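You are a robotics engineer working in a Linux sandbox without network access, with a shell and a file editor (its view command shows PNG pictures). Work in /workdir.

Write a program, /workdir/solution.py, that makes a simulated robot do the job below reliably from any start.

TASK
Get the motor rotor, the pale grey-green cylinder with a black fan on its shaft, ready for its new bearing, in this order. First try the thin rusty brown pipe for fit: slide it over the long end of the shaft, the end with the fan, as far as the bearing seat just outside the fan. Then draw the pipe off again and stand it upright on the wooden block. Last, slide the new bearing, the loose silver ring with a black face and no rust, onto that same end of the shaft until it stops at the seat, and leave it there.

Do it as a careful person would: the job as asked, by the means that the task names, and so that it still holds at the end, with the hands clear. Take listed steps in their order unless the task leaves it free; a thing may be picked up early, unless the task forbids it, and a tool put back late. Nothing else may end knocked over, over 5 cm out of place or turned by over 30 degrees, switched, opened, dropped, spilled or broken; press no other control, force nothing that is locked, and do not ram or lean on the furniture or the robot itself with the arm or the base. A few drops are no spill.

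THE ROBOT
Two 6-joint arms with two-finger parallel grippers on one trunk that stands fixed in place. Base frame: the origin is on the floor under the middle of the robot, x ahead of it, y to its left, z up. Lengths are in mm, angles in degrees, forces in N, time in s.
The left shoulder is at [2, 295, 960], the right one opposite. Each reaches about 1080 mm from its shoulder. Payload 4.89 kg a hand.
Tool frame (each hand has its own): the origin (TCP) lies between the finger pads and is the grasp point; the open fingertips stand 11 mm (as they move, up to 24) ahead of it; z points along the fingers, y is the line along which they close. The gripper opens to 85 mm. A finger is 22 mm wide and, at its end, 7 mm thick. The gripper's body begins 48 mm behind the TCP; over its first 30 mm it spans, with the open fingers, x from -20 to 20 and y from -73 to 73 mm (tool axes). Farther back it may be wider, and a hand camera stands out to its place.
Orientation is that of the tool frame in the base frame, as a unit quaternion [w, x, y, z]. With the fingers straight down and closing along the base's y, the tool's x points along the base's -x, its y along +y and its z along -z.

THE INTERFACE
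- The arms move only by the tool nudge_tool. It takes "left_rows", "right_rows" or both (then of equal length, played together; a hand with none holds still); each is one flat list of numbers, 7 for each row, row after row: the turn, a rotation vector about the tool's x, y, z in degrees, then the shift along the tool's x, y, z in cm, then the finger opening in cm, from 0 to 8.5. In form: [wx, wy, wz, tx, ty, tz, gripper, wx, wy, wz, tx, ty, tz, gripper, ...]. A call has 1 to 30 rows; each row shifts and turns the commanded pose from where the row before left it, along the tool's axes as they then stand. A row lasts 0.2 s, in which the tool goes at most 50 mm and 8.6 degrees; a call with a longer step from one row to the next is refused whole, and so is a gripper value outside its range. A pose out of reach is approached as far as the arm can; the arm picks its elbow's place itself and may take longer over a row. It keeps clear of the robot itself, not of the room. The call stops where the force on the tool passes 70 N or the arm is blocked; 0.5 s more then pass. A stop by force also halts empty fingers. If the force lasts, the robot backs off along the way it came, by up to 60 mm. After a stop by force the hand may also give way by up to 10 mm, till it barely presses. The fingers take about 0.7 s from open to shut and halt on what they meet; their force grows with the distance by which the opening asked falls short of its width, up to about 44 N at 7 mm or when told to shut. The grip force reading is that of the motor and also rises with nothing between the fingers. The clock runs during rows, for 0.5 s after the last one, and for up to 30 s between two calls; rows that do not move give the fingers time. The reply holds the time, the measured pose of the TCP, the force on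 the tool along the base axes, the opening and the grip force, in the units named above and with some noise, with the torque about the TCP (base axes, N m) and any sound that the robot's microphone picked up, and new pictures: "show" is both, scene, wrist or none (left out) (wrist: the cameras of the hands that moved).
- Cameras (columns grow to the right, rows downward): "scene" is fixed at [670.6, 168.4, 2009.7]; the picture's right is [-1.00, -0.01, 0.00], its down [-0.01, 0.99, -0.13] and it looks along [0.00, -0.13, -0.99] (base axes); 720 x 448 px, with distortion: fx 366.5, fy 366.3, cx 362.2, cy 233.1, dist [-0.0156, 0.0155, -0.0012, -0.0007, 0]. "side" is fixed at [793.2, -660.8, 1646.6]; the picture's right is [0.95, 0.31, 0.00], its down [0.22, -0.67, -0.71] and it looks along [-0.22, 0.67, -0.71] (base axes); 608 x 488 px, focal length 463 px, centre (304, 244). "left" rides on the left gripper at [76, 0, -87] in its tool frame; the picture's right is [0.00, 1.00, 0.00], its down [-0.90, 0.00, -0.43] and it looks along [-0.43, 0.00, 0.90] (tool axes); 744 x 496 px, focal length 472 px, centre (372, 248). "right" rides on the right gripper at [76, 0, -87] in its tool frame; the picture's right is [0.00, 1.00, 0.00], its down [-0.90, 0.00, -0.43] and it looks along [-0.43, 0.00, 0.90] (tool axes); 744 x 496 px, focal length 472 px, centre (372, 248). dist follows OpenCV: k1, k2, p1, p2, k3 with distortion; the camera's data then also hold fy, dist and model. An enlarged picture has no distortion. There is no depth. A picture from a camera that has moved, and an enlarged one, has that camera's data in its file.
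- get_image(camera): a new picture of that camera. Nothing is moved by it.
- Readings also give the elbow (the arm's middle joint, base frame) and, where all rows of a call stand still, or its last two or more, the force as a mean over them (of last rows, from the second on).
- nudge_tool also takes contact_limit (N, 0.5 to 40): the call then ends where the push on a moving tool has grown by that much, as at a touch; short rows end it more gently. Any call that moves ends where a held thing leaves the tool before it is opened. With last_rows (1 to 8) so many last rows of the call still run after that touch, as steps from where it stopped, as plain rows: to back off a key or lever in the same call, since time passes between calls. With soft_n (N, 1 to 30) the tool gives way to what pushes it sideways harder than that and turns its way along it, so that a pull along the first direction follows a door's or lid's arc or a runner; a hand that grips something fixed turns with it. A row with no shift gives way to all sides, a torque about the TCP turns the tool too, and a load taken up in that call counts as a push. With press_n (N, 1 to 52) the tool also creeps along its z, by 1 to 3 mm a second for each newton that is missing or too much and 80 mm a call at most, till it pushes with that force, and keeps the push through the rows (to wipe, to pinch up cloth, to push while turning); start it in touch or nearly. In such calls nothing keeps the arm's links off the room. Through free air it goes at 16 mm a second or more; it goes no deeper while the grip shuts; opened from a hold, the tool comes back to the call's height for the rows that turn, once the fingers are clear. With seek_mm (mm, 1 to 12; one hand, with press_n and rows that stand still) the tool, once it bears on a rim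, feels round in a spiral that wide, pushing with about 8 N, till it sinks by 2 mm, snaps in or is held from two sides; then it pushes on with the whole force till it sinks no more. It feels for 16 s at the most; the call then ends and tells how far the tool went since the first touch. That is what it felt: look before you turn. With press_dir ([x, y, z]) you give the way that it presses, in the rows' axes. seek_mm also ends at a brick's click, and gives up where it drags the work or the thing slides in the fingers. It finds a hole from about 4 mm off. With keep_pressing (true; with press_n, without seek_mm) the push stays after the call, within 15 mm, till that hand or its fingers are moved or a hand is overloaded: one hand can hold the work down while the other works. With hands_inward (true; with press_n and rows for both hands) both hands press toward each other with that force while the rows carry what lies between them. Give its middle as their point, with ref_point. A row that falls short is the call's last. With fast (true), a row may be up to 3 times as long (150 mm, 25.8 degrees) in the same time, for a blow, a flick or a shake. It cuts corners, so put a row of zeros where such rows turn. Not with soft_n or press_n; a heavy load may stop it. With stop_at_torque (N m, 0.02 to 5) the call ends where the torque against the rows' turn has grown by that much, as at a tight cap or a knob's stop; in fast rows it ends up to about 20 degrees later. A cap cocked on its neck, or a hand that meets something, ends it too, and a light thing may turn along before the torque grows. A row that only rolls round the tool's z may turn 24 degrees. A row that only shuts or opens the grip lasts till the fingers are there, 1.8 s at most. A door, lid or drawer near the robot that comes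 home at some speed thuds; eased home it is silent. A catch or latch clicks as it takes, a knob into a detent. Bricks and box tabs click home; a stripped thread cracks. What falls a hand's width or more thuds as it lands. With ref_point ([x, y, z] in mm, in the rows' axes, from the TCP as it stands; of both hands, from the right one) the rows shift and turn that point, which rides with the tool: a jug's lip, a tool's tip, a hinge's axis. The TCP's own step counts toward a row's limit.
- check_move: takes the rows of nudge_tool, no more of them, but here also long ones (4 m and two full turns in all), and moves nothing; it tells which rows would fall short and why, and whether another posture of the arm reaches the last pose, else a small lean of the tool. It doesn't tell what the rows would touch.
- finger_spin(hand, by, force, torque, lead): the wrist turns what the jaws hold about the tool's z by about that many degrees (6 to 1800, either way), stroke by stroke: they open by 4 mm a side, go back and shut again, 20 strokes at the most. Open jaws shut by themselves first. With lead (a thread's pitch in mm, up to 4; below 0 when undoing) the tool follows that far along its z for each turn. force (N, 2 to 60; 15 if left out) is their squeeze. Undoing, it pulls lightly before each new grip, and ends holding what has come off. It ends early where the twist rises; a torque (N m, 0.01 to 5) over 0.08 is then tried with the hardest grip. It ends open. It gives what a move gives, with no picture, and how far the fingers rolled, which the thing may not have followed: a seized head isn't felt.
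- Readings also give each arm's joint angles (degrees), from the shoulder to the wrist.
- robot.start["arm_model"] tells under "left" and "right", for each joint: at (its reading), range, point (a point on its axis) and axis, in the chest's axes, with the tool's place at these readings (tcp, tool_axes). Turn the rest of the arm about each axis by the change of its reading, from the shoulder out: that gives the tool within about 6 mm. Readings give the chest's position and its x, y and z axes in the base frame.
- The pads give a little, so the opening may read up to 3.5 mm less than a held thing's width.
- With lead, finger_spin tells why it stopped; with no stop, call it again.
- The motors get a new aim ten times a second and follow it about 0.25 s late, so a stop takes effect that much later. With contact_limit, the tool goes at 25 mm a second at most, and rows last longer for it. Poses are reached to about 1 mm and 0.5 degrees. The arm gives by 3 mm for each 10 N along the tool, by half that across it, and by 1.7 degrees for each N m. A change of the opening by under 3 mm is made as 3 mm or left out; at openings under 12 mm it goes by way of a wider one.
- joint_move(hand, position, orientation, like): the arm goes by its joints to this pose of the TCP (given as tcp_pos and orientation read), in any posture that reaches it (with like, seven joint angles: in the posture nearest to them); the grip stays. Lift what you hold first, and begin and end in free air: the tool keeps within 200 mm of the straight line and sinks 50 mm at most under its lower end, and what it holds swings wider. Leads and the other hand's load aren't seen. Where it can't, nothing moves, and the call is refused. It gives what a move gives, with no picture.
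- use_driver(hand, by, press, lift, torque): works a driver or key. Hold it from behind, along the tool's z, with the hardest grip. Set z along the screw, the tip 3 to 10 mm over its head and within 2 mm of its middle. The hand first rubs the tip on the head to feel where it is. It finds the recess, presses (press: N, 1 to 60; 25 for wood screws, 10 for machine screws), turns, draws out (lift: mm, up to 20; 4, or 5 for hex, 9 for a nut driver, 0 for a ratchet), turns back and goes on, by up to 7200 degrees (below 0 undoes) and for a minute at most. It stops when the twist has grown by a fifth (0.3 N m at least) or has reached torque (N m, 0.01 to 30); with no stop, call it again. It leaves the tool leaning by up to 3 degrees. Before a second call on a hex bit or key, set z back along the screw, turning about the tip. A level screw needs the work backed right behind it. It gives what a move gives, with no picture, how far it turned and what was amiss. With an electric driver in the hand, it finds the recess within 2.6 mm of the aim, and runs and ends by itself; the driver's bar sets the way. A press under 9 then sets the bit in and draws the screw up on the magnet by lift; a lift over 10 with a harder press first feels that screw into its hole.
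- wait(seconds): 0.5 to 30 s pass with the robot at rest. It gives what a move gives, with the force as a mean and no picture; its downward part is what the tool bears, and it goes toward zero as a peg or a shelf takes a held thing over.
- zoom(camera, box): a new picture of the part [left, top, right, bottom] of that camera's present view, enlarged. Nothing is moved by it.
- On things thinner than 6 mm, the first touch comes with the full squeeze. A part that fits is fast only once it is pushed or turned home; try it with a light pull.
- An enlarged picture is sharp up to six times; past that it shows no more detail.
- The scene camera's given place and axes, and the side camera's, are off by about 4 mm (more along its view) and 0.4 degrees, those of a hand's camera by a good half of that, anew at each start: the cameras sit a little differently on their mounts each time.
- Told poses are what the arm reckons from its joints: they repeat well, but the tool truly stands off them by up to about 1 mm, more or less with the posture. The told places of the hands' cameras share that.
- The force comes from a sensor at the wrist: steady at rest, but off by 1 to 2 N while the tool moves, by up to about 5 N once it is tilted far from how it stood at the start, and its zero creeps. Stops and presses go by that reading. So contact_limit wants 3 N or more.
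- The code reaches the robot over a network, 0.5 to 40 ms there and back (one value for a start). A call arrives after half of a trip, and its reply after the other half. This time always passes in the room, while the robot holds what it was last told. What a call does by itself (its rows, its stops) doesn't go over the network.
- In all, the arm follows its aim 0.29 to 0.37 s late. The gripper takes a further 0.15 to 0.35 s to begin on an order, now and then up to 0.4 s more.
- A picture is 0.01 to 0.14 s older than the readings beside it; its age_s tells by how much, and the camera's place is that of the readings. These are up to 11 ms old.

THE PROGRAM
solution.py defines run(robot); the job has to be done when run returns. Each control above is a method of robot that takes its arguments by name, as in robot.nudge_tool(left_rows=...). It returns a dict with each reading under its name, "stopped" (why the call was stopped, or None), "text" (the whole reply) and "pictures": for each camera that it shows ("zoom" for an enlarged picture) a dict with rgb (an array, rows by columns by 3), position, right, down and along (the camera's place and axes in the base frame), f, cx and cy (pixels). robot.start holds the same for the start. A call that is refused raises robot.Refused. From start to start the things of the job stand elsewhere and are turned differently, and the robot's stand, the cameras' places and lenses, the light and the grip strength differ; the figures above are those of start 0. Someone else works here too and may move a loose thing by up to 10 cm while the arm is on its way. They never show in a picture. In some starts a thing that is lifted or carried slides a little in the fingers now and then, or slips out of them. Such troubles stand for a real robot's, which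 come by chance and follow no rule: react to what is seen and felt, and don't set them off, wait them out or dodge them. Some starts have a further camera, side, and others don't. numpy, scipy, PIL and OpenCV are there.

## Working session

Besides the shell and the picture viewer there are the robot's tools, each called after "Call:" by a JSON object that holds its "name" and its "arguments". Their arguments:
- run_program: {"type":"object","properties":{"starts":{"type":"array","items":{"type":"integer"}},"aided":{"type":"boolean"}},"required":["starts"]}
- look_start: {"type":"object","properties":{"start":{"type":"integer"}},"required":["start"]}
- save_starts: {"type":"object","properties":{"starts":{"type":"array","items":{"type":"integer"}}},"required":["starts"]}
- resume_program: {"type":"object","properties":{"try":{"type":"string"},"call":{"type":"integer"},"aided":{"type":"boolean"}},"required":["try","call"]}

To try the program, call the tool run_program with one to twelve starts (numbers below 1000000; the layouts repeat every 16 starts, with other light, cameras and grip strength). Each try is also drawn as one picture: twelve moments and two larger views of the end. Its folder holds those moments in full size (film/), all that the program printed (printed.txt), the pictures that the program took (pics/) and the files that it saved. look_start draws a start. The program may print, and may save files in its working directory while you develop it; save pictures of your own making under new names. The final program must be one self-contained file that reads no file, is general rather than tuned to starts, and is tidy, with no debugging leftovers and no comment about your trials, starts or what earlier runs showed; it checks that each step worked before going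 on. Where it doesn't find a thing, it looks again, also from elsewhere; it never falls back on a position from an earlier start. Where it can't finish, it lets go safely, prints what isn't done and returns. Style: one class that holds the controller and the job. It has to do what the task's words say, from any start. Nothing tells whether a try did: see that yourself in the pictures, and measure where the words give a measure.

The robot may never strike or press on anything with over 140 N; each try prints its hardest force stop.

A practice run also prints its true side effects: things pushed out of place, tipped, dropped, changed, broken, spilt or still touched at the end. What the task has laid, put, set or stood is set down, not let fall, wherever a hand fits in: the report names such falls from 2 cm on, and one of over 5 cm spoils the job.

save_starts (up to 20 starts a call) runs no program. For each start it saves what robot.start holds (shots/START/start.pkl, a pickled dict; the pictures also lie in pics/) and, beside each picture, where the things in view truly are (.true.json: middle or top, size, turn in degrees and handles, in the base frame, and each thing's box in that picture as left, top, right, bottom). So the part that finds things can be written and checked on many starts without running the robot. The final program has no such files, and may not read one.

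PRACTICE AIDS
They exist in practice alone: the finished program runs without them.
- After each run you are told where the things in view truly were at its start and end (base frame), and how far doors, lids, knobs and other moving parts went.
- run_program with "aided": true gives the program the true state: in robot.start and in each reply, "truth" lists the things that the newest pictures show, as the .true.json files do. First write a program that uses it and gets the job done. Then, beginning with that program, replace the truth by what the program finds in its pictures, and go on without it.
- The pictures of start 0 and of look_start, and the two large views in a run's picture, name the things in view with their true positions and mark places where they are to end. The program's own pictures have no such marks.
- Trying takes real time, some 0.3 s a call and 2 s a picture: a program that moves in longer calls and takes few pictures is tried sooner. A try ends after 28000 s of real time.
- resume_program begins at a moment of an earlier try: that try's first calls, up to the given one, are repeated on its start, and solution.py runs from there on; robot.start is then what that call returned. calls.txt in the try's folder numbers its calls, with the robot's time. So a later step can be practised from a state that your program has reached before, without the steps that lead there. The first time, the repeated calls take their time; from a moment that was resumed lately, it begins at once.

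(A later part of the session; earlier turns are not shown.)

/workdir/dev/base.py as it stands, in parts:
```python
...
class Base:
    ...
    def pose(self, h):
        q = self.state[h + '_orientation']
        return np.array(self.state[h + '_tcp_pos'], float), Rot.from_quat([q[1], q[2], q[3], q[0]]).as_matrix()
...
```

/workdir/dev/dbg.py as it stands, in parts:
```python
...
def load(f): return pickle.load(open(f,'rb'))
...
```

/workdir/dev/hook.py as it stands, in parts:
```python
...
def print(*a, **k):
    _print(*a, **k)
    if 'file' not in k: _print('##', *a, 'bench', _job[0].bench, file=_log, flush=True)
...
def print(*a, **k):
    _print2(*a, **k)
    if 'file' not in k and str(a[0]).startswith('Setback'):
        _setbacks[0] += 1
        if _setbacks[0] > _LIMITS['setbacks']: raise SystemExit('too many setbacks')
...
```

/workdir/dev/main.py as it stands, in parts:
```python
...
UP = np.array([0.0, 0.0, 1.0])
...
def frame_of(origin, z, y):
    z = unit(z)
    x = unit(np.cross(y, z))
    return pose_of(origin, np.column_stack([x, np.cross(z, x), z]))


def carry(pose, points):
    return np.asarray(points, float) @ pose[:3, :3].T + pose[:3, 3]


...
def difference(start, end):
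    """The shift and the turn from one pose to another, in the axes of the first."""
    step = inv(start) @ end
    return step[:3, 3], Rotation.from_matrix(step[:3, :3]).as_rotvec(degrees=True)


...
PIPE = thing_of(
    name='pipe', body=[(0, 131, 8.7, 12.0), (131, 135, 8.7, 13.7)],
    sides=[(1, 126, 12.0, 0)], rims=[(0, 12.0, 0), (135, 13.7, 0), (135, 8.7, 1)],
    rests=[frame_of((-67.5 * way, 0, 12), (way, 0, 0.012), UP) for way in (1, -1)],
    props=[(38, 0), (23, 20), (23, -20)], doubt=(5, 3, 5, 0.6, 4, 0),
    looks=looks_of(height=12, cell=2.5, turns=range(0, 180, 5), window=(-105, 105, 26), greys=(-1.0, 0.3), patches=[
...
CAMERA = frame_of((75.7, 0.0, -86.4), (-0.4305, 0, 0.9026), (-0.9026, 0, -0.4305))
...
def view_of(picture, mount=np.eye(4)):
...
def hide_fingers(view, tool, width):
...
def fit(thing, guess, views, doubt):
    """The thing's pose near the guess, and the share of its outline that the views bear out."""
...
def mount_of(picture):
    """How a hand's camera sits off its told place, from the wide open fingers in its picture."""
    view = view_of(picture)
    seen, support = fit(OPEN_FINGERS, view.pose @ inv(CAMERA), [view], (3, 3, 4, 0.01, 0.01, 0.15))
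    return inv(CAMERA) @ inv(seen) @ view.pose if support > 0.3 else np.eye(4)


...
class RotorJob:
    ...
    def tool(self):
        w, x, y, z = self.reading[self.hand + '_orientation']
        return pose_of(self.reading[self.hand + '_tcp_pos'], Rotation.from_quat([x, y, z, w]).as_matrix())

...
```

Call:
{"name": "run_program", "arguments": {"starts": [400,401,402,403,404,405,406,407]}}

```text
start 400: the program ran to its end; ended at 443 s after 200 calls; force stops 0; side effects: none; picture: runs/036_start400/film.png
truly, at the start (base frame, mm): steel drift pipe middle [696.0, -67.0, 873.0], turned 0.0 degrees; front bearing seat top [840.0, -185.0, 922.0], turned -90.0 degrees; hardwood block top [740.0, -300.0, 898.0], turned -90.0 degrees; new bearing middle [799.0, 443.0, 866.0], turned -59.0 degrees
truly, at the end (base frame, mm): steel drift pipe middle [731.0, -302.0, 965.0], turned 114.0 degrees; front bearing seat top [840.0, -185.0, 922.0], turned -90.0 degrees; hardwood block top [740.0, -300.0, 898.0], turned -90.0 degrees; new bearing middle [840.0, -191.0, 923.0], turned -178.0 degrees
truly, parts that move: upper puller jaw turns from -6 (shut) to 28 (open) degrees: 21 at the start, 21 to 21 on the way, 21 at the end; front puller jaw turns from -6 (shut) to 28 (open) degrees: -0.3 at the start, -0.3 to -0.3 on the way, -0.3 at the end; puller spindle slides from -60 (shut) to 2 (open) mm: 0 at the start, 0 to 0 on the way, 0 at the end; new bearing inner race turns from 0 (shut) to 360 (open) degrees: 0 at the start, 0 to 1.2 on the way, 1.2 at the end; shaft seal box lid turns from 0 (shut) to 150 (open) degrees: -0 at the start, -0 to -0 on the way, -0 at the end; repair kit box lid turns from 0 (shut) to 150 (open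) degrees: -0 at the start, -0 to -0 on the way, -0 at the end; bearing box lid turns from 0 (shut) to 150 (open) degrees: -0 at the start, -0 to -0 on the way, -0 at the end; rear puller jaw turns from -6 (shut) to 28 (open) degrees: -0 at the start, -0 to -0 on the way, -0 at the end
Done: surveying the bench.
Setback: the pipe has left the fingers.
Setback: the pipe has left the fingers.
Done: trying the pipe on the shaft.
Done: standing the pipe on the block.
Setback: the bearing has left the fingers.
Done: sliding the bearing to its seat.
Done: seeing that the pipe still stands.

start 401: the program ran to its end; ended at 831 s after 315 calls; force stops 0; side effects: none; picture: runs/036_start401/film.png
truly, at the start (base frame, mm): steel drift pipe middle [646.0, -67.0, 873.0], turned 0.0 degrees; front bearing seat top [790.0, -185.0, 922.0], turned -90.0 degrees; hardwood block top [690.0, -300.0, 898.0], turned -90.0 degrees; new bearing middle [896.0, 423.0, 866.0], turned 111.0 degrees; hardwood block middle [690.0, -300.0, 879.0], turned -90.0 degrees
truly, at the end (base frame, mm): steel drift pipe middle [682.0, -302.0, 965.0], turned -129.0 degrees; front bearing seat top [790.0, -185.0, 922.0], turned -90.0 degrees; hardwood block top [690.0, -300.0, 898.0], turned -90.0 degrees; new bearing middle [790.0, -192.0, 923.0], turned 7.0 degrees
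truly, parts that move: upper puller jaw turns from -6 (shut) to 28 (open) degrees: 21 at the start, 21 to 21 on the way, 21 at the end; front puller jaw turns from -6 (shut) to 28 (open) degrees: -0.3 at the start, -0.3 to -0.3 on the way, -0.3 at the end; puller spindle slides from -60 (shut) to 2 (open) mm: 0 at the start, 0 to 0 on the way, 0 at the end; puller screw turns from -14400 (shut) to 480 (open) degrees: -0 at the start, -0 to -0 on the way, -0 at the end; new bearing inner race turns from 0 (shut) to 360 (open) degrees: 0 at the start, -1.2 to 0 on the way, -0.9 at the end; repair kit box lid turns from 0 (shut) to 150 (open) degrees: -0 at the start, -0 to -0 on the way, -0 at the end; bearing box lid turns from 0 (shut) to 150 (open) degrees: -0 at the start, -0 to -0 on the way, -0 at the end
Done: surveying the bench.
Setback: the pipe has left the fingers.
Setback: the pipe has left the fingers.
Setback: the pipe has left the fingers.
Setback: the pipe has left the fingers.
Done: trying the pipe on the shaft.
Done: standing the pipe on the block.
Setback: the bearing is not seen where it should be.
Setback: the bearing has left the fingers.
Done: sliding the bearing to its seat.
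Done: seeing that the pipe still stands.

start 402: the program ran to its end; ended at 305 s after 140 calls; force stops 0; side effects: none; picture: runs/036_start402/film.png
truly, at the start (base frame, mm): steel drift pipe middle [646.0, -67.0, 873.0], turned 0.0 degrees; front bearing seat top [790.0, -185.0, 922.0], turned -90.0 degrees; hardwood block top [690.0, -300.0, 898.0], turned -90.0 degrees; new bearing middle [754.0, 488.0, 866.0], turned 88.0 degrees
truly, at the end (base frame, mm): steel drift pipe middle [681.0, -300.0, 965.0], turned 114.0 degrees; front bearing seat top [790.0, -185.0, 922.0], turned -90.0 degrees; hardwood block top [690.0, -300.0, 898.0], turned -90.0 degrees; new bearing middle [790.0, -191.0, 923.0], turned 5.0 degrees
truly, parts that move: upper puller jaw turns from -6 (shut) to 28 (open) degrees: 21 at the start, 21 to 21 on the way, 21 at the end; front puller jaw turns from -6 (shut) to 28 (open) degrees: -0.3 at the start, -0.3 to -0.3 on the way, -0.3 at the end; puller spindle slides from -60 (shut) to 2 (open) mm: 0 at the start, 0 to 0 on the way, 0 at the end; puller screw turns from -14400 (shut) to 480 (open) degrees: -0 at the start, -0 to -0 on the way, -0 at the end; new bearing inner race turns from 0 (shut) to 360 (open) degrees: 0 at the start, 0 to 7.1 on the way, 6.1 at the end; bearing box lid turns from 0 (shut) to 150 (open) degrees: -0 at the start, -0 to -0 on the way, -0 at the end
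Done: surveying the bench.
Done: trying the pipe on the shaft.
Done: standing the pipe on the block.
Done: sliding the bearing to its seat.
Done: seeing that the pipe still stands.

start 403: the program ran to its end; ended at 291 s after 134 calls; force stops 0; side effects: none; picture: runs/036_start403/film.png
truly, at the start (base frame, mm): steel drift pipe middle [696.0, -67.0, 873.0], turned 0.0 degrees; front bearing seat top [840.0, -185.0, 922.0], turned -90.0 degrees; hardwood block top [740.0, -300.0, 898.0], turned -90.0 degrees; new bearing middle [926.0, 313.0, 866.0], turned -89.0 degrees; hardwood block middle [740.0, -300.0, 879.0], turned -90.0 degrees
truly, at the end (base frame, mm): steel drift pipe middle [730.0, -301.0, 965.0], turned 113.0 degrees; front bearing seat top [840.0, -185.0, 922.0], turned -90.0 degrees; hardwood block top [740.0, -300.0, 898.0], turned -90.0 degrees; new bearing middle [840.0, -192.0, 922.0], turned -176.0 degrees
truly, parts that move: upper puller jaw turns from -6 (shut) to 28 (open) degrees: 21 at the start, 21 to 21 on the way, 21 at the end; front puller jaw turns from -6 (shut) to 28 (open) degrees: -0.3 at the start, -0.3 to -0.3 on the way, -0.3 at the end; puller screw turns from -14400 (shut) to 480 (open) degrees: -0 at the start, -0 to -0 on the way, -0 at the end; new bearing inner race turns from 0 (shut) to 360 (open) degrees: 0 at the start, -0.5 to 0 on the way, -0.5 at the end; repair kit box lid turns from 0 (shut) to 150 (open) degrees: -0 at the start, -0 to -0 on the way, -0 at the end; bearing box lid turns from 0 (shut) to 150 (open) degrees: -0 at the start, -0 to -0 on the way, -0 at the end; shaft seal box lid turns from 0 (shut) to 150 (open) degrees: -0 at the start, -0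 to -0 on the way, -0 at the end; puller spindle slides from -60 (shut) to 2 (open) mm: 0 at the start, 0 to 0 on the way, 0 at the end
Done: surveying the bench.
Done: trying the pipe on the shaft.
Done: standing the pipe on the block.
Done: sliding the bearing to its seat.
Done: seeing that the pipe still stands.

start 404: the program ran to its end; ended at 461 s after 201 calls; force stops 0; side effects: none; picture: runs/036_start404/film.png
truly, at the start (base frame, mm): steel drift pipe middle [696.0, -117.0, 873.0], turned 0.0 degrees; front bearing seat top [840.0, -235.0, 922.0], turned -90.0 degrees; hardwood block top [740.0, -350.0, 898.0], turned -90.0 degrees; new bearing middle [671.0, 242.0, 866.0], turned 107.0 degrees; new bearing inner race middle [671.0, 242.0, 866.0], turned to 0.0 degrees (shut 0.0, open 360.0)
truly, at the end (base frame, mm): steel drift pipe middle [732.0, -352.0, 965.0], turned 56.0 degrees; front bearing seat top [840.0, -235.0, 922.0], turned -90.0 degrees; hardwood block top [740.0, -350.0, 898.0], turned -90.0 degrees; new bearing middle [840.0, -242.0, 922.0], turned 2.0 degrees
truly, parts that move: new bearing inner race turns from 0 (shut) to 360 (open) degrees: 0 at the start, 0 to 0.4 on the way, 0.3 at the end; upper puller jaw turns from -6 (shut) to 28 (open) degrees: 21 at the start, 21 to 21 on the way, 21 at the end; front puller jaw turns from -6 (shut) to 28 (open) degrees: -0.3 at the start, -0.3 to -0.3 on the way, -0.3 at the end; puller spindle slides from -60 (shut) to 2 (open) mm: 0 at the start, 0 to 0 on the way, 0 at the end; puller screw turns from -14400 (shut) to 480 (open) degrees: -0 at the start, -0 to -0 on the way, -0 at the end
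Done: surveying the bench.
Setback: the pipe has left the fingers.
Setback: the pipe has left the fingers.
Done: trying the pipe on the shaft.
Done: standing the pipe on the block.
Setback: the bearing has left the fingers.
Done: sliding the bearing to its seat.
Done: seeing that the pipe still stands.

start 405: the program ran to its end; ended at 303 s after 134 calls; force stops 0; side effects: none; picture: runs/036_start405/film.png
truly, at the start (base frame, mm): steel drift pipe middle [746.0, -17.0, 873.0], turned 0.0 degrees; front bearing seat top [890.0, -135.0, 922.0], turned -90.0 degrees; hardwood block top [790.0, -250.0, 898.0], turned -90.0 degrees; new bearing middle [785.0, 459.0, 866.0], turned -164.0 degrees
truly, at the end (base frame, mm): steel drift pipe middle [783.0, -251.0, 965.0], turned -21.0 degrees; front bearing seat top [890.0, -135.0, 922.0], turned -90.0 degrees; hardwood block top [790.0, -250.0, 898.0], turned -90.0 degrees; new bearing middle [890.0, -141.0, 923.0], turned 175.0 degrees
truly, parts that move: upper puller jaw turns from -6 (shut) to 28 (open) degrees: 21 at the start, 21 to 21 on the way, 21 at the end; front puller jaw turns from -6 (shut) to 28 (open) degrees: -0.3 at the start, -0.3 to -0.3 on the way, -0.3 at the end; puller screw turns from -14400 (shut) to 480 (open) degrees: -0 at the start, -0 to -0 on the way, -0 at the end; puller spindle slides from -60 (shut) to 2 (open) mm: 0 at the start, 0 to 0 on the way, 0 at the end; new bearing inner race turns from 0 (shut) to 360 (open) degrees: 0 at the start, 0 to 0.6 on the way, 0.5 at the end
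Done: surveying the bench.
Done: trying the pipe on the shaft.
Done: standing the pipe on the block.
Done: sliding the bearing to its seat.
Done: seeing that the pipe still stands.

start 406: the program ran to its end; ended at 317 s after 145 calls; force stops 0; side effects: none; picture: runs/036_start406/film.png
truly, at the start (base frame, mm): steel drift pipe middle [696.0, -117.0, 873.0], turned 0.0 degrees; front bearing seat top [840.0, -235.0, 922.0], turned -90.0 degrees; hardwood block top [740.0, -350.0, 898.0], turned -90.0 degrees; new bearing middle [735.0, 225.0, 866.0], turned 4.0 degrees; hardwood block middle [740.0, -350.0, 879.0], turned -90.0 degrees
truly, at the end (base frame, mm): steel drift pipe middle [731.0, -351.0, 965.0], turned -36.0 degrees; front bearing seat top [840.0, -235.0, 922.0], turned -90.0 degrees; hardwood block top [740.0, -350.0, 898.0], turned -90.0 degrees; new bearing middle [840.0, -241.0, 923.0], turned -160.0 degrees
truly, parts that move: upper puller jaw turns from -6 (shut) to 28 (open) degrees: 21 at the start, 21 to 21 on the way, 21 at the end; front puller jaw turns from -6 (shut) to 28 (open) degrees: -0.3 at the start, -0.3 to -0.3 on the way, -0.3 at the end; puller spindle slides from -60 (shut) to 2 (open) mm: 0 at the start, 0 to 0 on the way, 0 at the end; new bearing inner race turns from 0 (shut) to 360 (open) degrees: 0 at the start, 0 to 2.3 on the way, 2.2 at the end; puller screw turns from -14400 (shut) to 480 (open) degrees: -0 at the start, -0 to -0 on the way, -0 at the end
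Done: surveying the bench.
Done: trying the pipe on the shaft.
Done: standing the pipe on the block.
Setback: the bearing is not seen where it should be.
Done: sliding the bearing to its seat.
Done: seeing that the pipe still stands.

start 407: the program ran to its end; ended at 357 s after 159 calls; force stops 0; side effects: none; picture: runs/036_start407/film.png
truly, at the start (base frame, mm): steel drift pipe middle [646.0, -67.0, 873.0], turned 0.0 degrees; front bearing seat top [790.0, -185.0, 922.0], turned -90.0 degrees; hardwood block top [690.0, -300.0, 898.0], turned -90.0 degrees; new bearing middle [664.0, 268.0, 866.0], turned 21.0 degrees; hardwood block middle [690.0, -300.0, 879.0], turned -90.0 degrees; new bearing inner race middle [664.0, 268.0, 866.0], turned to 0.0 degrees (shut 0.0, open 360.0)
truly, at the end (base frame, mm): steel drift pipe middle [682.0, -301.0, 965.0], turned 114.0 degrees; front bearing seat top [790.0, -185.0, 922.0], turned -90.0 degrees; hardwood block top [690.0, -300.0, 898.0], turned -90.0 degrees; new bearing middle [790.0, -191.0, 923.0], turned -11.0 degrees
truly, parts that move: new bearing inner race turns from 0 (shut) to 360 (open) degrees: 0 at the start, -3.6 to 0.3 on the way, -3.6 at the end; front puller jaw turns from -6 (shut) to 28 (open) degrees: -0.3 at the start, -0.3 to -0.3 on the way, -0.3 at the end; puller spindle slides from -60 (shut) to 2 (open) mm: 0 at the start, 0 to 0 on the way, 0 at the end; upper puller jaw turns from -6 (shut) to 28 (open) degrees: 21 at the start, 21 to 21 on the way, 21 at the end; puller screw turns from -14400 (shut) to 480 (open) degrees: -0 at the start, -0 to -0 on the way, -0 at the end
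Done: surveying the bench.
Done: trying the pipe on the shaft.
Done: standing the pipe on the block.
Setback: the bearing has left the fingers.
Done: sliding the bearing to its seat.
Done: seeing that the pipe still stands.
```

Call:
{"name": "run_program", "arguments": {"starts": [408,409,410,411,412,413,414,415]}}

```text
start 408: the program ran to its end; ended at 485 s after 214 calls; force stops 0; side effects: none; picture: runs/037_start408/film.png
truly, at the start (base frame, mm): steel drift pipe middle [746.0, -117.0, 873.0], turned 0.0 degrees; front bearing seat top [890.0, -235.0, 922.0], turned -90.0 degrees; hardwood block top [790.0, -350.0, 898.0], turned -90.0 degrees; new bearing middle [784.0, 487.0, 866.0], turned 144.0 degrees
truly, at the end (base frame, mm): steel drift pipe middle [783.0, -351.0, 965.0], turned -122.0 degrees; front bearing seat top [890.0, -235.0, 922.0], turned -90.0 degrees; hardwood block top [790.0, -350.0, 898.0], turned -90.0 degrees; new bearing middle [890.0, -242.0, 923.0], turned 150.0 degrees
truly, parts that move: upper puller jaw turns from -6 (shut) to 28 (open) degrees: 21 at the start, 21 to 21 on the way, 21 at the end; front puller jaw turns from -6 (shut) to 28 (open) degrees: -0.3 at the start, -0.3 to -0.3 on the way, -0.3 at the end; puller spindle slides from -60 (shut) to 2 (open) mm: 0 at the start, 0 to 0 on the way, 0 at the end; puller screw turns from -14400 (shut) to 480 (open) degrees: -0 at the start, -0 to -0 on the way, -0 at the end; new bearing inner race turns from 0 (shut) to 360 (open) degrees: 0 at the start, -3.9 to 0.2 on the way, -3.9 at the end
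Done: surveying the bench.
Setback: the pipe has left the fingers.
Setback: the pipe met the tip of the shaft.
Done: trying the pipe on the shaft.
Done: standing the pipe on the block.
Setback: the bearing is not seen where it should be.
Done: sliding the bearing to its seat.
Done: seeing that the pipe still stands.

start 409: the program ran to its end; ended at 337 s after 153 calls; force stops 0; side effects: none; picture: runs/037_start409/film.png
truly, at the start (base frame, mm): steel drift pipe middle [696.0, -67.0, 873.0], turned 0.0 degrees; front bearing seat top [840.0, -185.0, 922.0], turned -90.0 degrees; hardwood block top [740.0, -300.0, 898.0], turned -90.0 degrees; new bearing middle [698.0, 314.0, 866.0], turned -1.0 degrees
truly, at the end (base frame, mm): steel drift pipe middle [731.0, -301.0, 965.0], turned 114.0 degrees; front bearing seat top [840.0, -185.0, 922.0], turned -90.0 degrees; hardwood block top [740.0, -300.0, 898.0], turned -90.0 degrees; new bearing middle [840.0, -191.0, 923.0], turned -6.0 degrees
truly, parts that move: upper puller jaw turns from -6 (shut) to 28 (open) degrees: 21 at the start, 21 to 21 on the way, 21 at the end; front puller jaw turns from -6 (shut) to 28 (open) degrees: -0.3 at the start, -0.3 to -0.3 on the way, -0.3 at the end; new bearing inner race turns from 0 (shut) to 360 (open) degrees: 0 at the start, -0.5 to 0 on the way, -0.5 at the end; puller screw turns from -14400 (shut) to 480 (open) degrees: -0 at the start, -0 to -0 on the way, -0 at the end; puller spindle slides from -60 (shut) to 2 (open) mm: 0 at the start, 0 to 0 on the way, 0 at the end
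Done: surveying the bench.
Done: trying the pipe on the shaft.
Done: standing the pipe on the block.
Setback: the bearing has left the fingers.
Done: sliding the bearing to its seat.
Done: seeing that the pipe still stands.

start 410: the program ran to its end; ended at 290 s after 134 calls; force stops 0; side effects: none; picture: runs/037_start410/film.png
truly, at the start (base frame, mm): steel drift pipe middle [696.0, -17.0, 873.0], turned 0.0 degrees; front bearing seat top [840.0, -135.0, 922.0], turned -90.0 degrees; hardwood block top [740.0, -250.0, 898.0], turned -90.0 degrees; new bearing middle [702.0, 365.0, 866.0], turned -58.0 degrees; new bearing inner race middle [702.0, 365.0, 866.0], turned to 0.0 degrees (shut 0.0, open 360.0); hardwood block middle [740.0, -250.0, 879.0], turned -90.0 degrees
truly, at the end (base frame, mm): steel drift pipe middle [731.0, -250.0, 965.0], turned 114.0 degrees; front bearing seat top [840.0, -135.0, 922.0], turned -90.0 degrees; hardwood block top [740.0, -250.0, 898.0], turned -90.0 degrees; new bearing middle [840.0, -142.0, 922.0], turned -146.0 degrees
truly, parts that move: new bearing inner race turns from 0 (shut) to 360 (open) degrees: 0 at the start, 0 to 2.7 on the way, 2.6 at the end; front puller jaw turns from -6 (shut) to 28 (open) degrees: -0.3 at the start, -0.3 to -0.3 on the way, -0.3 at the end; puller spindle slides from -60 (shut) to 2 (open) mm: 0 at the start, 0 to 0 on the way, 0 at the end; upper puller jaw turns from -6 (shut) to 28 (open) degrees: 21 at the start, 21 to 21 on the way, 21 at the end; ratchet lever turns from -25 (shut) to 25 (open) degrees: -25 at the start, -25 to -25 on the way, -25 at the end
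Done: surveying the bench.
Done: trying the pipe on the shaft.
Done: standing the pipe on the block.
Done: sliding the bearing to its seat.
Done: seeing that the pipe still stands.

start 411: the program ran to its end; ended at 313 s after 149 calls; force stops 0; side effects: none; picture: runs/037_start411/film.png
truly, at the start (base frame, mm): steel drift pipe middle [696.0, -67.0, 873.0], turned 0.0 degrees; front bearing seat top [840.0, -185.0, 922.0], turned -90.0 degrees; hardwood block top [740.0, -300.0, 898.0], turned -90.0 degrees; new bearing middle [866.0, 291.0, 866.0], turned 74.0 degrees; hardwood block middle [740.0, -300.0, 879.0], turned -90.0 degrees
truly, at the end (base frame, mm): steel drift pipe middle [732.0, -301.0, 965.0], turned 113.0 degrees; front bearing seat top [840.0, -185.0, 922.0], turned -90.0 degrees; hardwood block top [740.0, -300.0, 898.0], turned -90.0 degrees; new bearing middle [840.0, -191.0, 923.0], turned 2.0 degrees
truly, parts that move: upper puller jaw turns from -6 (shut) to 28 (open) degrees: 21 at the start, 21 to 21 on the way, 21 at the end; front puller jaw turns from -6 (shut) to 28 (open) degrees: -0.3 at the start, -0.3 to -0.3 on the way, -0.3 at the end; puller spindle slides from -60 (shut) to 2 (open) mm: 0 at the start, 0 to 0 on the way, 0 at the end; new bearing inner race turns from 0 (shut) to 360 (open) degrees: 0 at the start, -0.4 to 0.3 on the way, 0.3 at the end; puller screw turns from -14400 (shut) to 480 (open) degrees: -0 at the start, -0 to -0 on the way, -0 at the end; shaft seal box lid turns from 0 (shut) to 150 (open) degrees: -0 at the start, -0 to -0 on the way, -0 at the end; repair kit box lid turns from 0 (shut) to 150 (open) degrees: -0 at the start, -0 to -0 on the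 way, -0 at the end; bearing box lid turns from 0 (shut) to 150 (open) degrees: -0 at the start, -0 to -0 on the way, -0 at the end
Done: surveying the bench.
Done: trying the pipe on the shaft.
Done: standing the pipe on the block.
Done: sliding the bearing to its seat.
Done: seeing that the pipe still stands.

start 412: the program ran to its end; ended at 285 s after 133 calls; force stops 0; side effects: none; picture: runs/037_start412/film.png
truly, at the start (base frame, mm): steel drift pipe middle [696.0, -117.0, 873.0], turned 0.0 degrees; front bearing seat top [840.0, -235.0, 922.0], turned -90.0 degrees; hardwood block top [740.0, -350.0, 898.0], turned -90.0 degrees; new bearing middle [830.0, 326.0, 866.0], turned -57.0 degrees; hardwood block middle [740.0, -350.0, 879.0], turned -90.0 degrees
truly, at the end (base frame, mm): steel drift pipe middle [730.0, -350.0, 965.0], turned -37.0 degrees; front bearing seat top [840.0, -235.0, 922.0], turned -90.0 degrees; hardwood block top [740.0, -350.0, 898.0], turned -90.0 degrees; new bearing middle [840.0, -242.0, 922.0], turned -94.0 degrees
truly, parts that move: upper puller jaw turns from -6 (shut) to 28 (open) degrees: 21 at the start, 21 to 21 on the way, 21 at the end; front puller jaw turns from -6 (shut) to 28 (open) degrees: -0.3 at the start, -0.3 to -0.3 on the way, -0.3 at the end; puller screw turns from -14400 (shut) to 480 (open) degrees: -0 at the start, -0 to -0 on the way, -0 at the end; puller spindle slides from -60 (shut) to 2 (open) mm: 0 at the start, 0 to 0 on the way, 0 at the end; new bearing inner race turns from 0 (shut) to 360 (open) degrees: 0 at the start, -1.3 to 0 on the way, -1.2 at the end; shaft seal box lid turns from 0 (shut) to 150 (open) degrees: -0 at the start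, -0 to -0 on the way, -0 at the end; repair kit box lid turns from 0 (shut) to 150 (open) degrees: -0 at the start, -0 to -0 on the way, -0 at the end; bearing box lid turns from 0 (shut) to 150 (open) degrees: -0 at the start, -0 to -0 on the way, -0 at the end
Done: surveying the bench.
Done: trying the pipe on the shaft.
Done: standing the pipe on the block.
Done: sliding the bearing to its seat.
Done: seeing that the pipe still stands.

start 413: the program ran to its end; ended at 336 s after 152 calls; force stops 0; side effects: none; picture: runs/037_start413/film.png
truly, at the start (base frame, mm): steel drift pipe middle [696.0, -67.0, 873.0], turned 0.0 degrees; front bearing seat top [840.0, -185.0, 922.0], turned -90.0 degrees; hardwood block top [740.0, -300.0, 898.0], turned -90.0 degrees; new bearing middle [784.0, 430.0, 866.0], turned -27.0 degrees
truly, at the end (base frame, mm): steel drift pipe middle [731.0, -301.0, 965.0], turned 115.0 degrees; front bearing seat top [840.0, -185.0, 922.0], turned -90.0 degrees; hardwood block top [740.0, -300.0, 898.0], turned -90.0 degrees; new bearing middle [840.0, -191.0, 923.0], turned -149.0 degrees
truly, parts that move: upper puller jaw turns from -6 (shut) to 28 (open) degrees: 21 at the start, 21 to 21 on the way, 21 at the end; front puller jaw turns from -6 (shut) to 28 (open) degrees: -0.3 at the start, -0.3 to -0.3 on the way, -0.3 at the end; puller spindle slides from -60 (shut) to 2 (open) mm: 0 at the start, 0 to 0 on the way, 0 at the end; puller screw turns from -14400 (shut) to 480 (open) degrees: -0 at the start, -0 to -0 on the way, -0 at the end; new bearing inner race turns from 0 (shut) to 360 (open) degrees: 0 at the start, -0.3 to 2 on the way, 2 at the end; shaft seal box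 lid turns from 0 (shut) to 150 (open) degrees: -0 at the start, -0 to -0 on the way, -0 at the end
Done: surveying the bench.
Done: trying the pipe on the shaft.
Done: standing the pipe on the block.
Setback: the bearing is not seen where it should be.
Done: sliding the bearing to its seat.
Done: seeing that the pipe still stands.

start 414: the program ran to its end; ended at 302 s after 134 calls; force stops 0; side effects: none; picture: runs/037_start414/film.png
truly, at the start (base frame, mm): steel drift pipe middle [696.0, -67.0, 873.0], turned 0.0 degrees; front bearing seat top [840.0, -185.0, 922.0], turned -90.0 degrees; hardwood block top [740.0, -300.0, 898.0], turned -90.0 degrees; new bearing middle [942.0, 399.0, 866.0], turned 159.0 degrees
truly, at the end (base frame, mm): steel drift pipe middle [730.0, -300.0, 965.0], turned 114.0 degrees; front bearing seat top [840.0, -185.0, 922.0], turned -90.0 degrees; hardwood block top [740.0, -300.0, 898.0], turned -90.0 degrees; new bearing middle [840.0, -192.0, 922.0], turned 36.0 degrees
truly, parts that move: upper puller jaw turns from -6 (shut) to 28 (open) degrees: 21 at the start, 21 to 21 on the way, 21 at the end; front puller jaw turns from -6 (shut) to 28 (open) degrees: -0.3 at the start, -0.3 to -0.3 on the way, -0.3 at the end; puller spindle slides from -60 (shut) to 2 (open) mm: 0 at the start, 0 to 0 on the way, 0 at the end; puller screw turns from -14400 (shut) to 480 (open) degrees: -0 at the start, -0 to -0 on the way, -0 at the end; new bearing inner race turns from 0 (shut) to 360 (open) degrees: 0 at the start, -0.1 to 1.6 on the way, 1.5 at the end; shaft seal box lid turns from 0 (shut) to 150 (open) degrees: -0 at the start, -0 to -0 on the way, -0 at the end; repair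 kit box lid turns from 0 (shut) to 150 (open) degrees: -0 at the start, -0 to -0 on the way, -0 at the end; bearing box lid turns from 0 (shut) to 150 (open) degrees: -0 at the start, -0 to -0 on the way, -0 at the end
Done: surveying the bench.
Done: trying the pipe on the shaft.
Done: standing the pipe on the block.
Done: sliding the bearing to its seat.
Done: seeing that the pipe still stands.

start 415: the program ran to its end; ended at 308 s after 154 calls; force stops 0; side effects: none; picture: runs/037_start415/film.png
truly, at the start (base frame, mm): steel drift pipe middle [696.0, -67.0, 873.0], turned 0.0 degrees; front bearing seat top [840.0, -185.0, 922.0], turned -90.0 degrees; hardwood block top [740.0, -300.0, 898.0], turned -90.0 degrees; new bearing middle [896.0, 281.0, 866.0], turned -46.0 degrees; hardwood block middle [740.0, -300.0, 879.0], turned -90.0 degrees
truly, at the end (base frame, mm): steel drift pipe middle [730.0, -300.0, 965.0], turned 115.0 degrees; front bearing seat top [840.0, -185.0, 922.0], turned -90.0 degrees; hardwood block top [740.0, -300.0, 898.0], turned -90.0 degrees; new bearing middle [840.0, -191.0, 923.0], turned -166.0 degrees
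truly, parts that move: upper puller jaw turns from -6 (shut) to 28 (open) degrees: 21 at the start, 21 to 21 on the way, 21 at the end; front puller jaw turns from -6 (shut) to 28 (open) degrees: -0.3 at the start, -0.3 to -0.3 on the way, -0.3 at the end; puller spindle slides from -60 (shut) to 2 (open) mm: 0 at the start, 0 to 0 on the way, 0 at the end; new bearing inner race turns from 0 (shut) to 360 (open) degrees: 0 at the start, -2.5 to 0 on the way, -2.2 at the end; puller screw turns from -14400 (shut) to 480 (open) degrees: -0 at the start, -0 to -0 on the way, -0 at the end; shaft seal box lid turns from 0 (shut) to 150 (open) degrees: -0 at the start, -0 to -0 on the way, -0 at the end; repair kit box lid turns from 0 (shut) to 150 (open) degrees: -0 at the start, -0 to -0 on the way, -0 at the end; bearing box lid turns from 0 (shut) to 150 (open) degrees: -0 at the start, -0 to -0 on the way, -0 at the end
Done: surveying the bench.
Done: trying the pipe on the shaft.
Done: standing the pipe on the block.
Done: sliding the bearing to its seat.
Done: seeing that the pipe still stands.
```

```bash
cd /workdir; cat dev/chk.py; OMP_NUM_THREADS=1 python3 dev/chk.py 036
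```

```text
# usage: chk.py RUN : pipe's deepest place against the true seat, from the program's own pictures
import sys,glob,json,re; sys.path.insert(0,'/workdir/dev')
from main import *
from PIL import Image
def pic(f):
    d=json.load(open(f[:-4]+'.json')); d['rgb']=np.array(Image.open(f).convert('RGB')); return d
tiles=[]
for run in sorted(glob.glob(f'/workdir/runs/{sys.argv[1]}_start*'),key=lambda r:int(r.split('start')[1])):
    n=int(run.split('start')[1])
    t=json.load(open(f'/workdir/shots/{n%16}/pics/000_scene.true.json')); t=t if isinstance(t,list) else t.get('things',t)
    seat=[x for x in t if x['name']=='front bearing seat'][0]; seat=np.array(seat.get('top') or seat['centre'])
    rotor=frame_of(seat,(0,-.9866,.1633),UP); mount=mount_of(pic(run+'/pics/000_right.png')); best=None
    for f in sorted(glob.glob(run+'/pics/*_right.png')):
        v=view_of(pic(f),mount); tool=v.pose@inv(CAMERA); g=tool@PIPE.grips[0]; m=carry(inv(rotor),g[:3,3])
        if norm(m[:2])<12 and abs(m[2])<20 and g[:3,2]@rotor[:3,2]>0.99:
            hide_fingers(v,tool,24); p,s=fit(PIPE,g,[v],np.multiply(PIPE.play,(1,3,3,3,1,1))); m=carry(inv(rotor),p[:3,3])
            if best is None or m[2]<best[0][2]: best=(m,s,v)
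    if best is None: print(n,'NO PICTURE'); continue
    m,s,v=best; print(n,'mouth-seat',m.round(1),'support %.2f'%s)
    u,w=project(v,seat).round().astype(int); im=cv2.copyMakeBorder(v.rgb.astype(np.uint8)[...,::-1],80,80,80,80,0)[w+20:w+140,u:u+160]
    im=cv2.resize(im,None,fx=2,fy=2,interpolation=cv2.INTER_CUBIC); cv2.putText(im,str(n),(4,18),0,0.6,(0,255,255),2); cv2.drawMarker(im,(160,120),(0,255,0),0,10); tiles.append(im)
while len(tiles)%4: tiles.append(tiles[0]*0)
cv2.imwrite('/tmp/m.png',np.vstack([np.hstack(tiles[i:i+4]) for i in range(0,len(tiles),4)]))
400 mouth-seat [  0.7  -0.3 -11.2] support 0.81
401 mouth-seat [  0.1  -1.  -10.8] support 0.77
402 mouth-seat [  0.3  -1.3 -10.8] support 0.72
403 mouth-seat [  0.8  -0.6 -11. ] support 0.80
404 mouth-seat [ 0.5 -0.7 -9.8] support 0.78
405 mouth-seat [  1.3   0.  -10.6] support 0.81
406 mouth-seat [ -3.3   3.5 -10.4] support 0.40
407 mouth-seat [ -0.2  -1.1 -11.9] support 0.69
```

```bash
cd /workdir; cp /tmp/m.png /tmp/m036.png; OMP_NUM_THREADS=1 python3 dev/chk.py 037; python3 - <<'EOF'
import cv2, numpy as np
cv2.imwrite('/tmp/mall.png', np.vstack([cv2.imread('/tmp/m036.png'), cv2.imread('/tmp/m.png')]))
EOF
cat runs/03[67]_start*/printed.txt | sort | uniq -c; grep -l "left the fingers" runs/03[67]_start*/printed.txt | wc -l; ls runs/037_start408 runs/037_start408/pics | head -120
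```

```text
408 mouth-seat [ -0.2   0.1 -10.7] support 0.74
409 mouth-seat [  0.4   0.7 -10.5] support 0.83
410 mouth-seat [ -0.6  -1.4 -12.3] support 0.71
411 mouth-seat [  0.8  -0.4 -11.4] support 0.82
412 mouth-seat [  1.    0.8 -12. ] support 0.77
413 mouth-seat [ -0.5  -0.7 -10.8] support 0.81
414 mouth-seat [ -1.7  -1.1 -10.2] support 0.74
415 mouth-seat [ -0.6  -1.8 -10.2] support 0.68
     16 Done: seeing that the pipe still stands.
     16 Done: sliding the bearing to its seat.
     16 Done: standing the pipe on the block.
     16 Done: surveying the bench.
     16 Done: trying the pipe on the shaft.
      5 Setback: the bearing has left the fingers.
      4 Setback: the bearing is not seen where it should be.
      9 Setback: the pipe has left the fingers.
      1 Setback: the pipe met the tip of the shaft.
6
runs/037_start408:
calls.txt
film
film.png
pics
printed.txt
solution.py

runs/037_start408/pics:
000_left.json
000_left.png
000_right.json
000_right.png
000_scene.json
000_scene.png
000_side.json
000_side.png
005_right.json
005_right.png
009_right.json
009_right.png
012_scene.json
012_scene.png
016_right.json
016_right.png
017_zoom.json
017_zoom.png
021_right.json
021_right.png
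022_zoom.json
022_zoom.png
027_right.json
027_right.png
028_zoom.json
028_zoom.png
032_right.json
032_right.png
042_right.json
042_right.png
049_right.json
049_right.png
050_zoom.json
050_zoom.png
054_right.json
054_right.png
055_zoom.json
055_zoom.png
060_right.json
060_right.png
061_zoom.json
061_zoom.png
066_right.json
066_right.png
075_right.json
075_right.png
081_right.json
081_right.png
082_zoom.json
082_zoom.png
096_right.json
096_right.png
097_zoom.json
097_zoom.png
101_right.json
101_right.png
102_zoom.json
102_zoom.png
106_right.json
106_right.png
107_zoom.json
107_zoom.png
111_right.json
111_right.png
120_right.json
120_right.png
126_right.json
126_right.png
127_zoom.json
127_zoom.png
138_right.json
138_right.png
143_right.json
143_right.png
151_right.json
151_right.png
155_right.json
155_right.png
156_zoom.json
156_zoom.png
161_left.json
161_left.png
162_zoom.json
162_zoom.png
165_left.json
165_left.png
171_right.json
171_right.png
172_zoom.json
172_zoom.png
177_left.json
177_left.png
178_zoom.json
178_zoom.png
182_left.json
182_left.png
191_left.json
191_left.png
192_scene.json
192_scene.png
196_left.json
196_left.png
208_right.json
208_right.png
216_right.json
216_right.png
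222_right.json
222_right.png
223_zoom.json
223_zoom.png
229_right.json
```

View /tmp/mall.png

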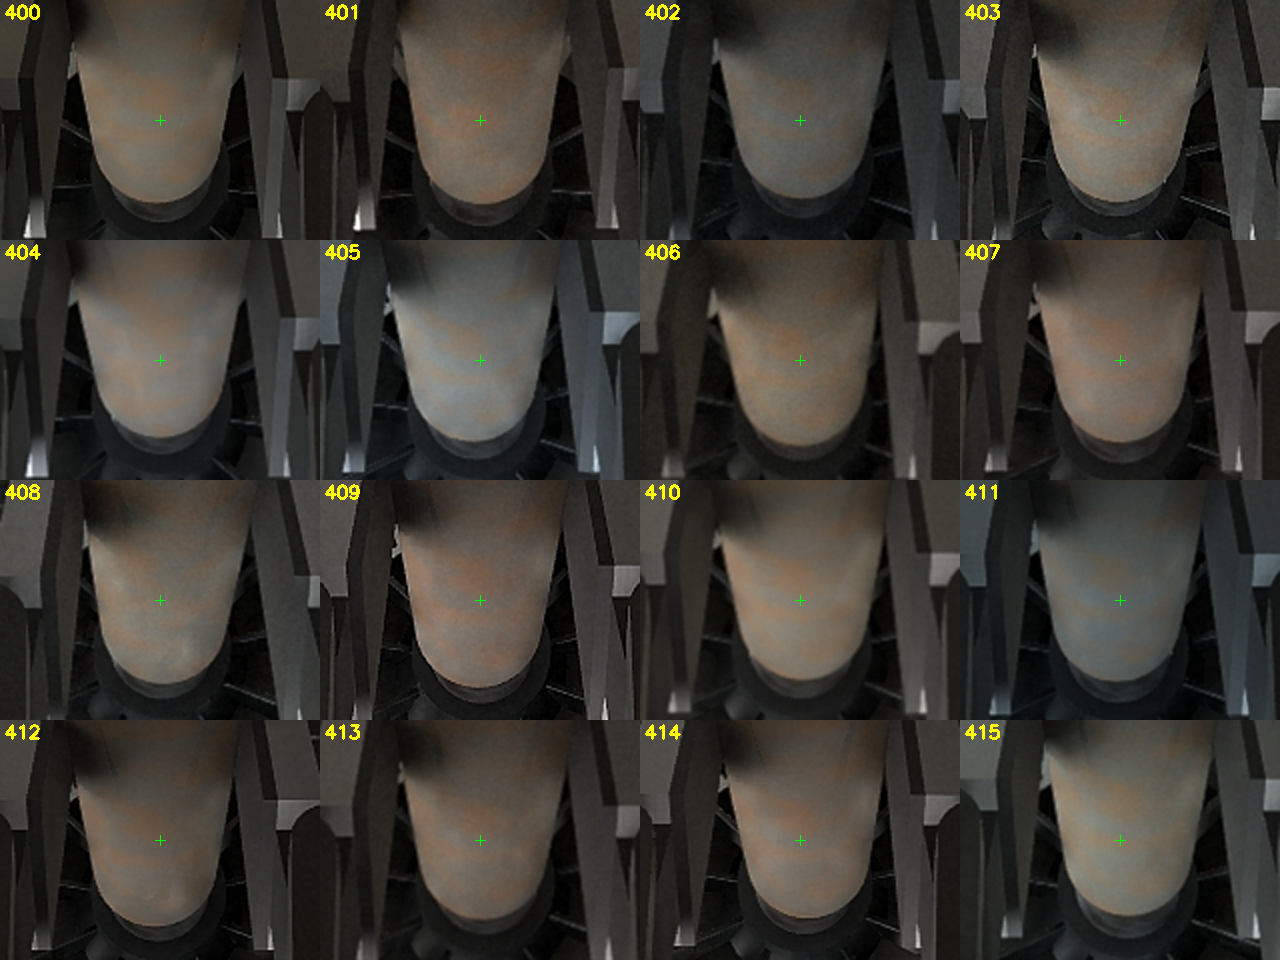

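View /workdir/runs/037_start408/film.png

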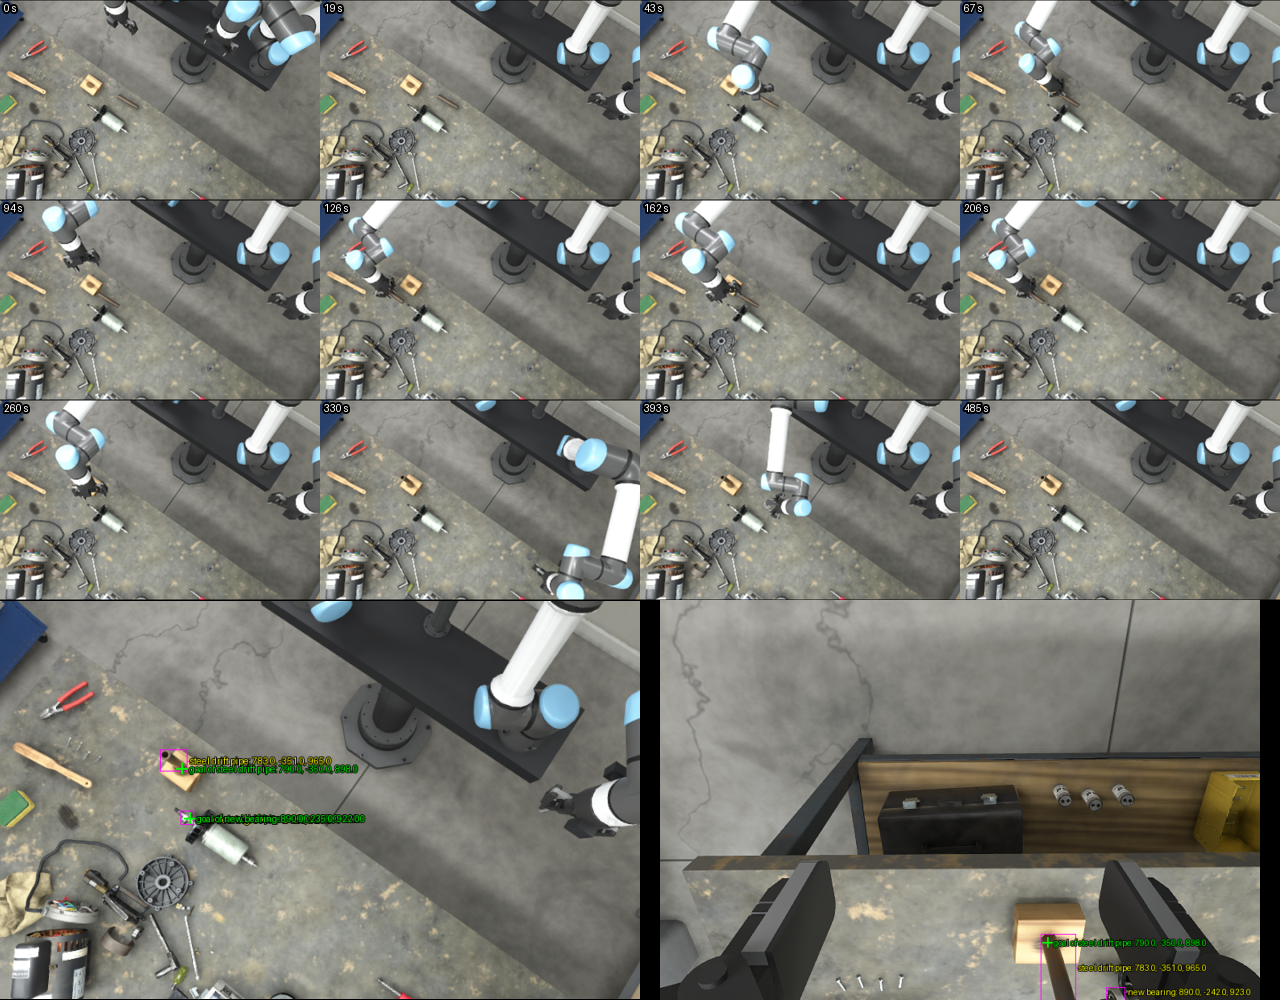

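```bash
cd /workdir; sed -n '68,92p' runs/037_start408/calls.txt | cut -c1-260; OMP_NUM_THREADS=1 python3 - <<'EOF'
import sys,json; sys.path.insert(0,'dev')
from main import *
from PIL import Image
def pic(f):
    d=json.load(open(f[:-4]+'.json')); d['rgb']=np.array(Image.open(f).convert('RGB')); return d
run='runs/037_start408'; rotor=frame_of((890,-235,922),(0,-.9866,.1633),UP); mount=mount_of(pic(run+'/pics/000_right.png'))
tiles=[]
for k in ('075','081','120','126'):
    v=view_of(pic(f'{run}/pics/{k}_right.png'),mount); tool=v.pose@inv(CAMERA); g=tool@PIPE.grips[0]
    hide_fingers(v,tool,24); p,s=fit(PIPE,g,[v],np.multiply(PIPE.play,(1,4,4,4,1,1)))
    print(k,'in hand',np.concatenate(difference(g,p)).round(1),'s %.2f'%s,'mouth',carry(inv(rotor),p[:3,3]).round(1))
    tiles.append(v.rgb.astype(np.uint8)[...,::-1])
cv2.imwrite('/tmp/m.png',np.vstack([np.hstack(tiles[:2]),np.hstack(tiles[2:])]))
EOF
cmp solution.py runs/037_start415/solution.py && echo "solution.py is the tried file"
```

```text
68 146.5 s nudge_tool
69 147.7 s nudge_tool
70 148.9 s nudge_tool
71 152.5 s nudge_tool
72 156.0 s nudge_tool
73 157.1 s wait
74 157.1 s get_image
75 158.4 s zoom
76 162.2 s nudge_tool
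77 163.3 s wait
78 163.3 s get_image
79 168.8 s zoom
80 173.4 s nudge_tool
81 174.5 s wait
82 174.5 s get_image
83 180.9 s zoom
84 185.6 s nudge_tool
85 186.8 s wait
86 186.8 s get_image
87 188.1 s nudge_tool
88 191.1 s nudge_tool
89 193.5 s nudge_tool
90 194.3 s nudge_tool
91 195.5 s nudge_tool
92 196.7 s nudge_tool
075 in hand [-1.4  1.6 -0.9  0.7 -0.5 -0. ] s 0.73 mouth [-91.    8.8 -84.4]
081 in hand [-1.7  1.  -1.   0.5 -0.4 -0. ] s 0.74 mouth [  3.8 -13.2  57.2]
120 in hand [-1.   1.2 -1.2  0.5 -0.5 -0. ] s 0.63 mouth [-89.5   7.9 -85. ]
126 in hand [-1.8  0.6 -1.2  0.5 -0.2 -0. ] s 0.75 mouth [  4.2 -13.5  57.3]
solution.py is the tried file
```

View /tmp/m.png

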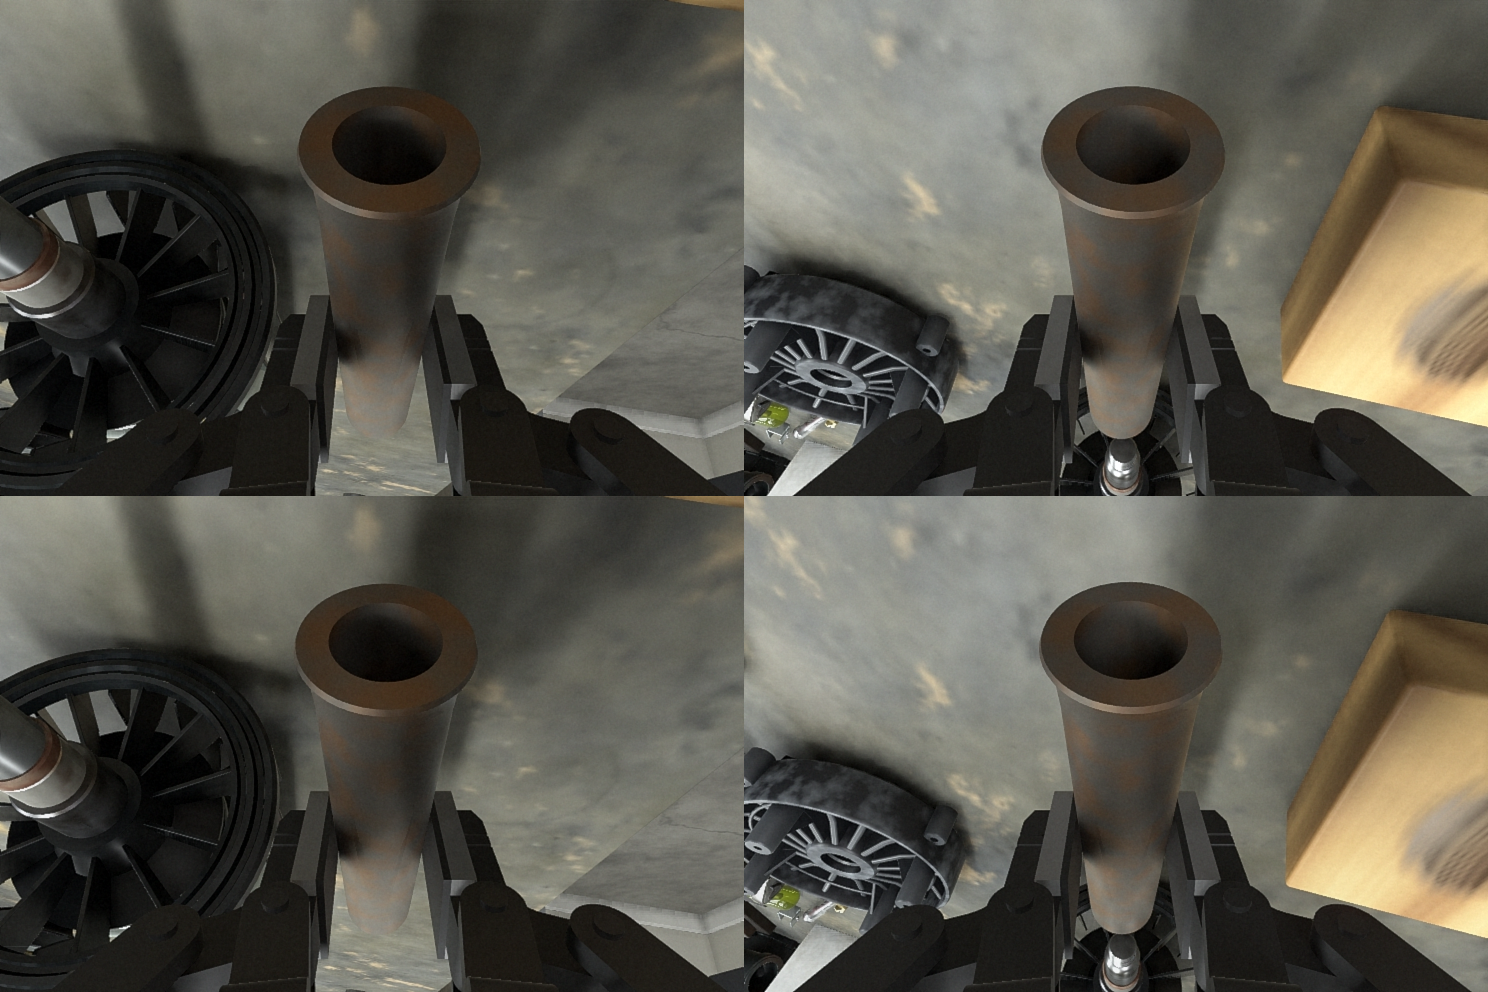

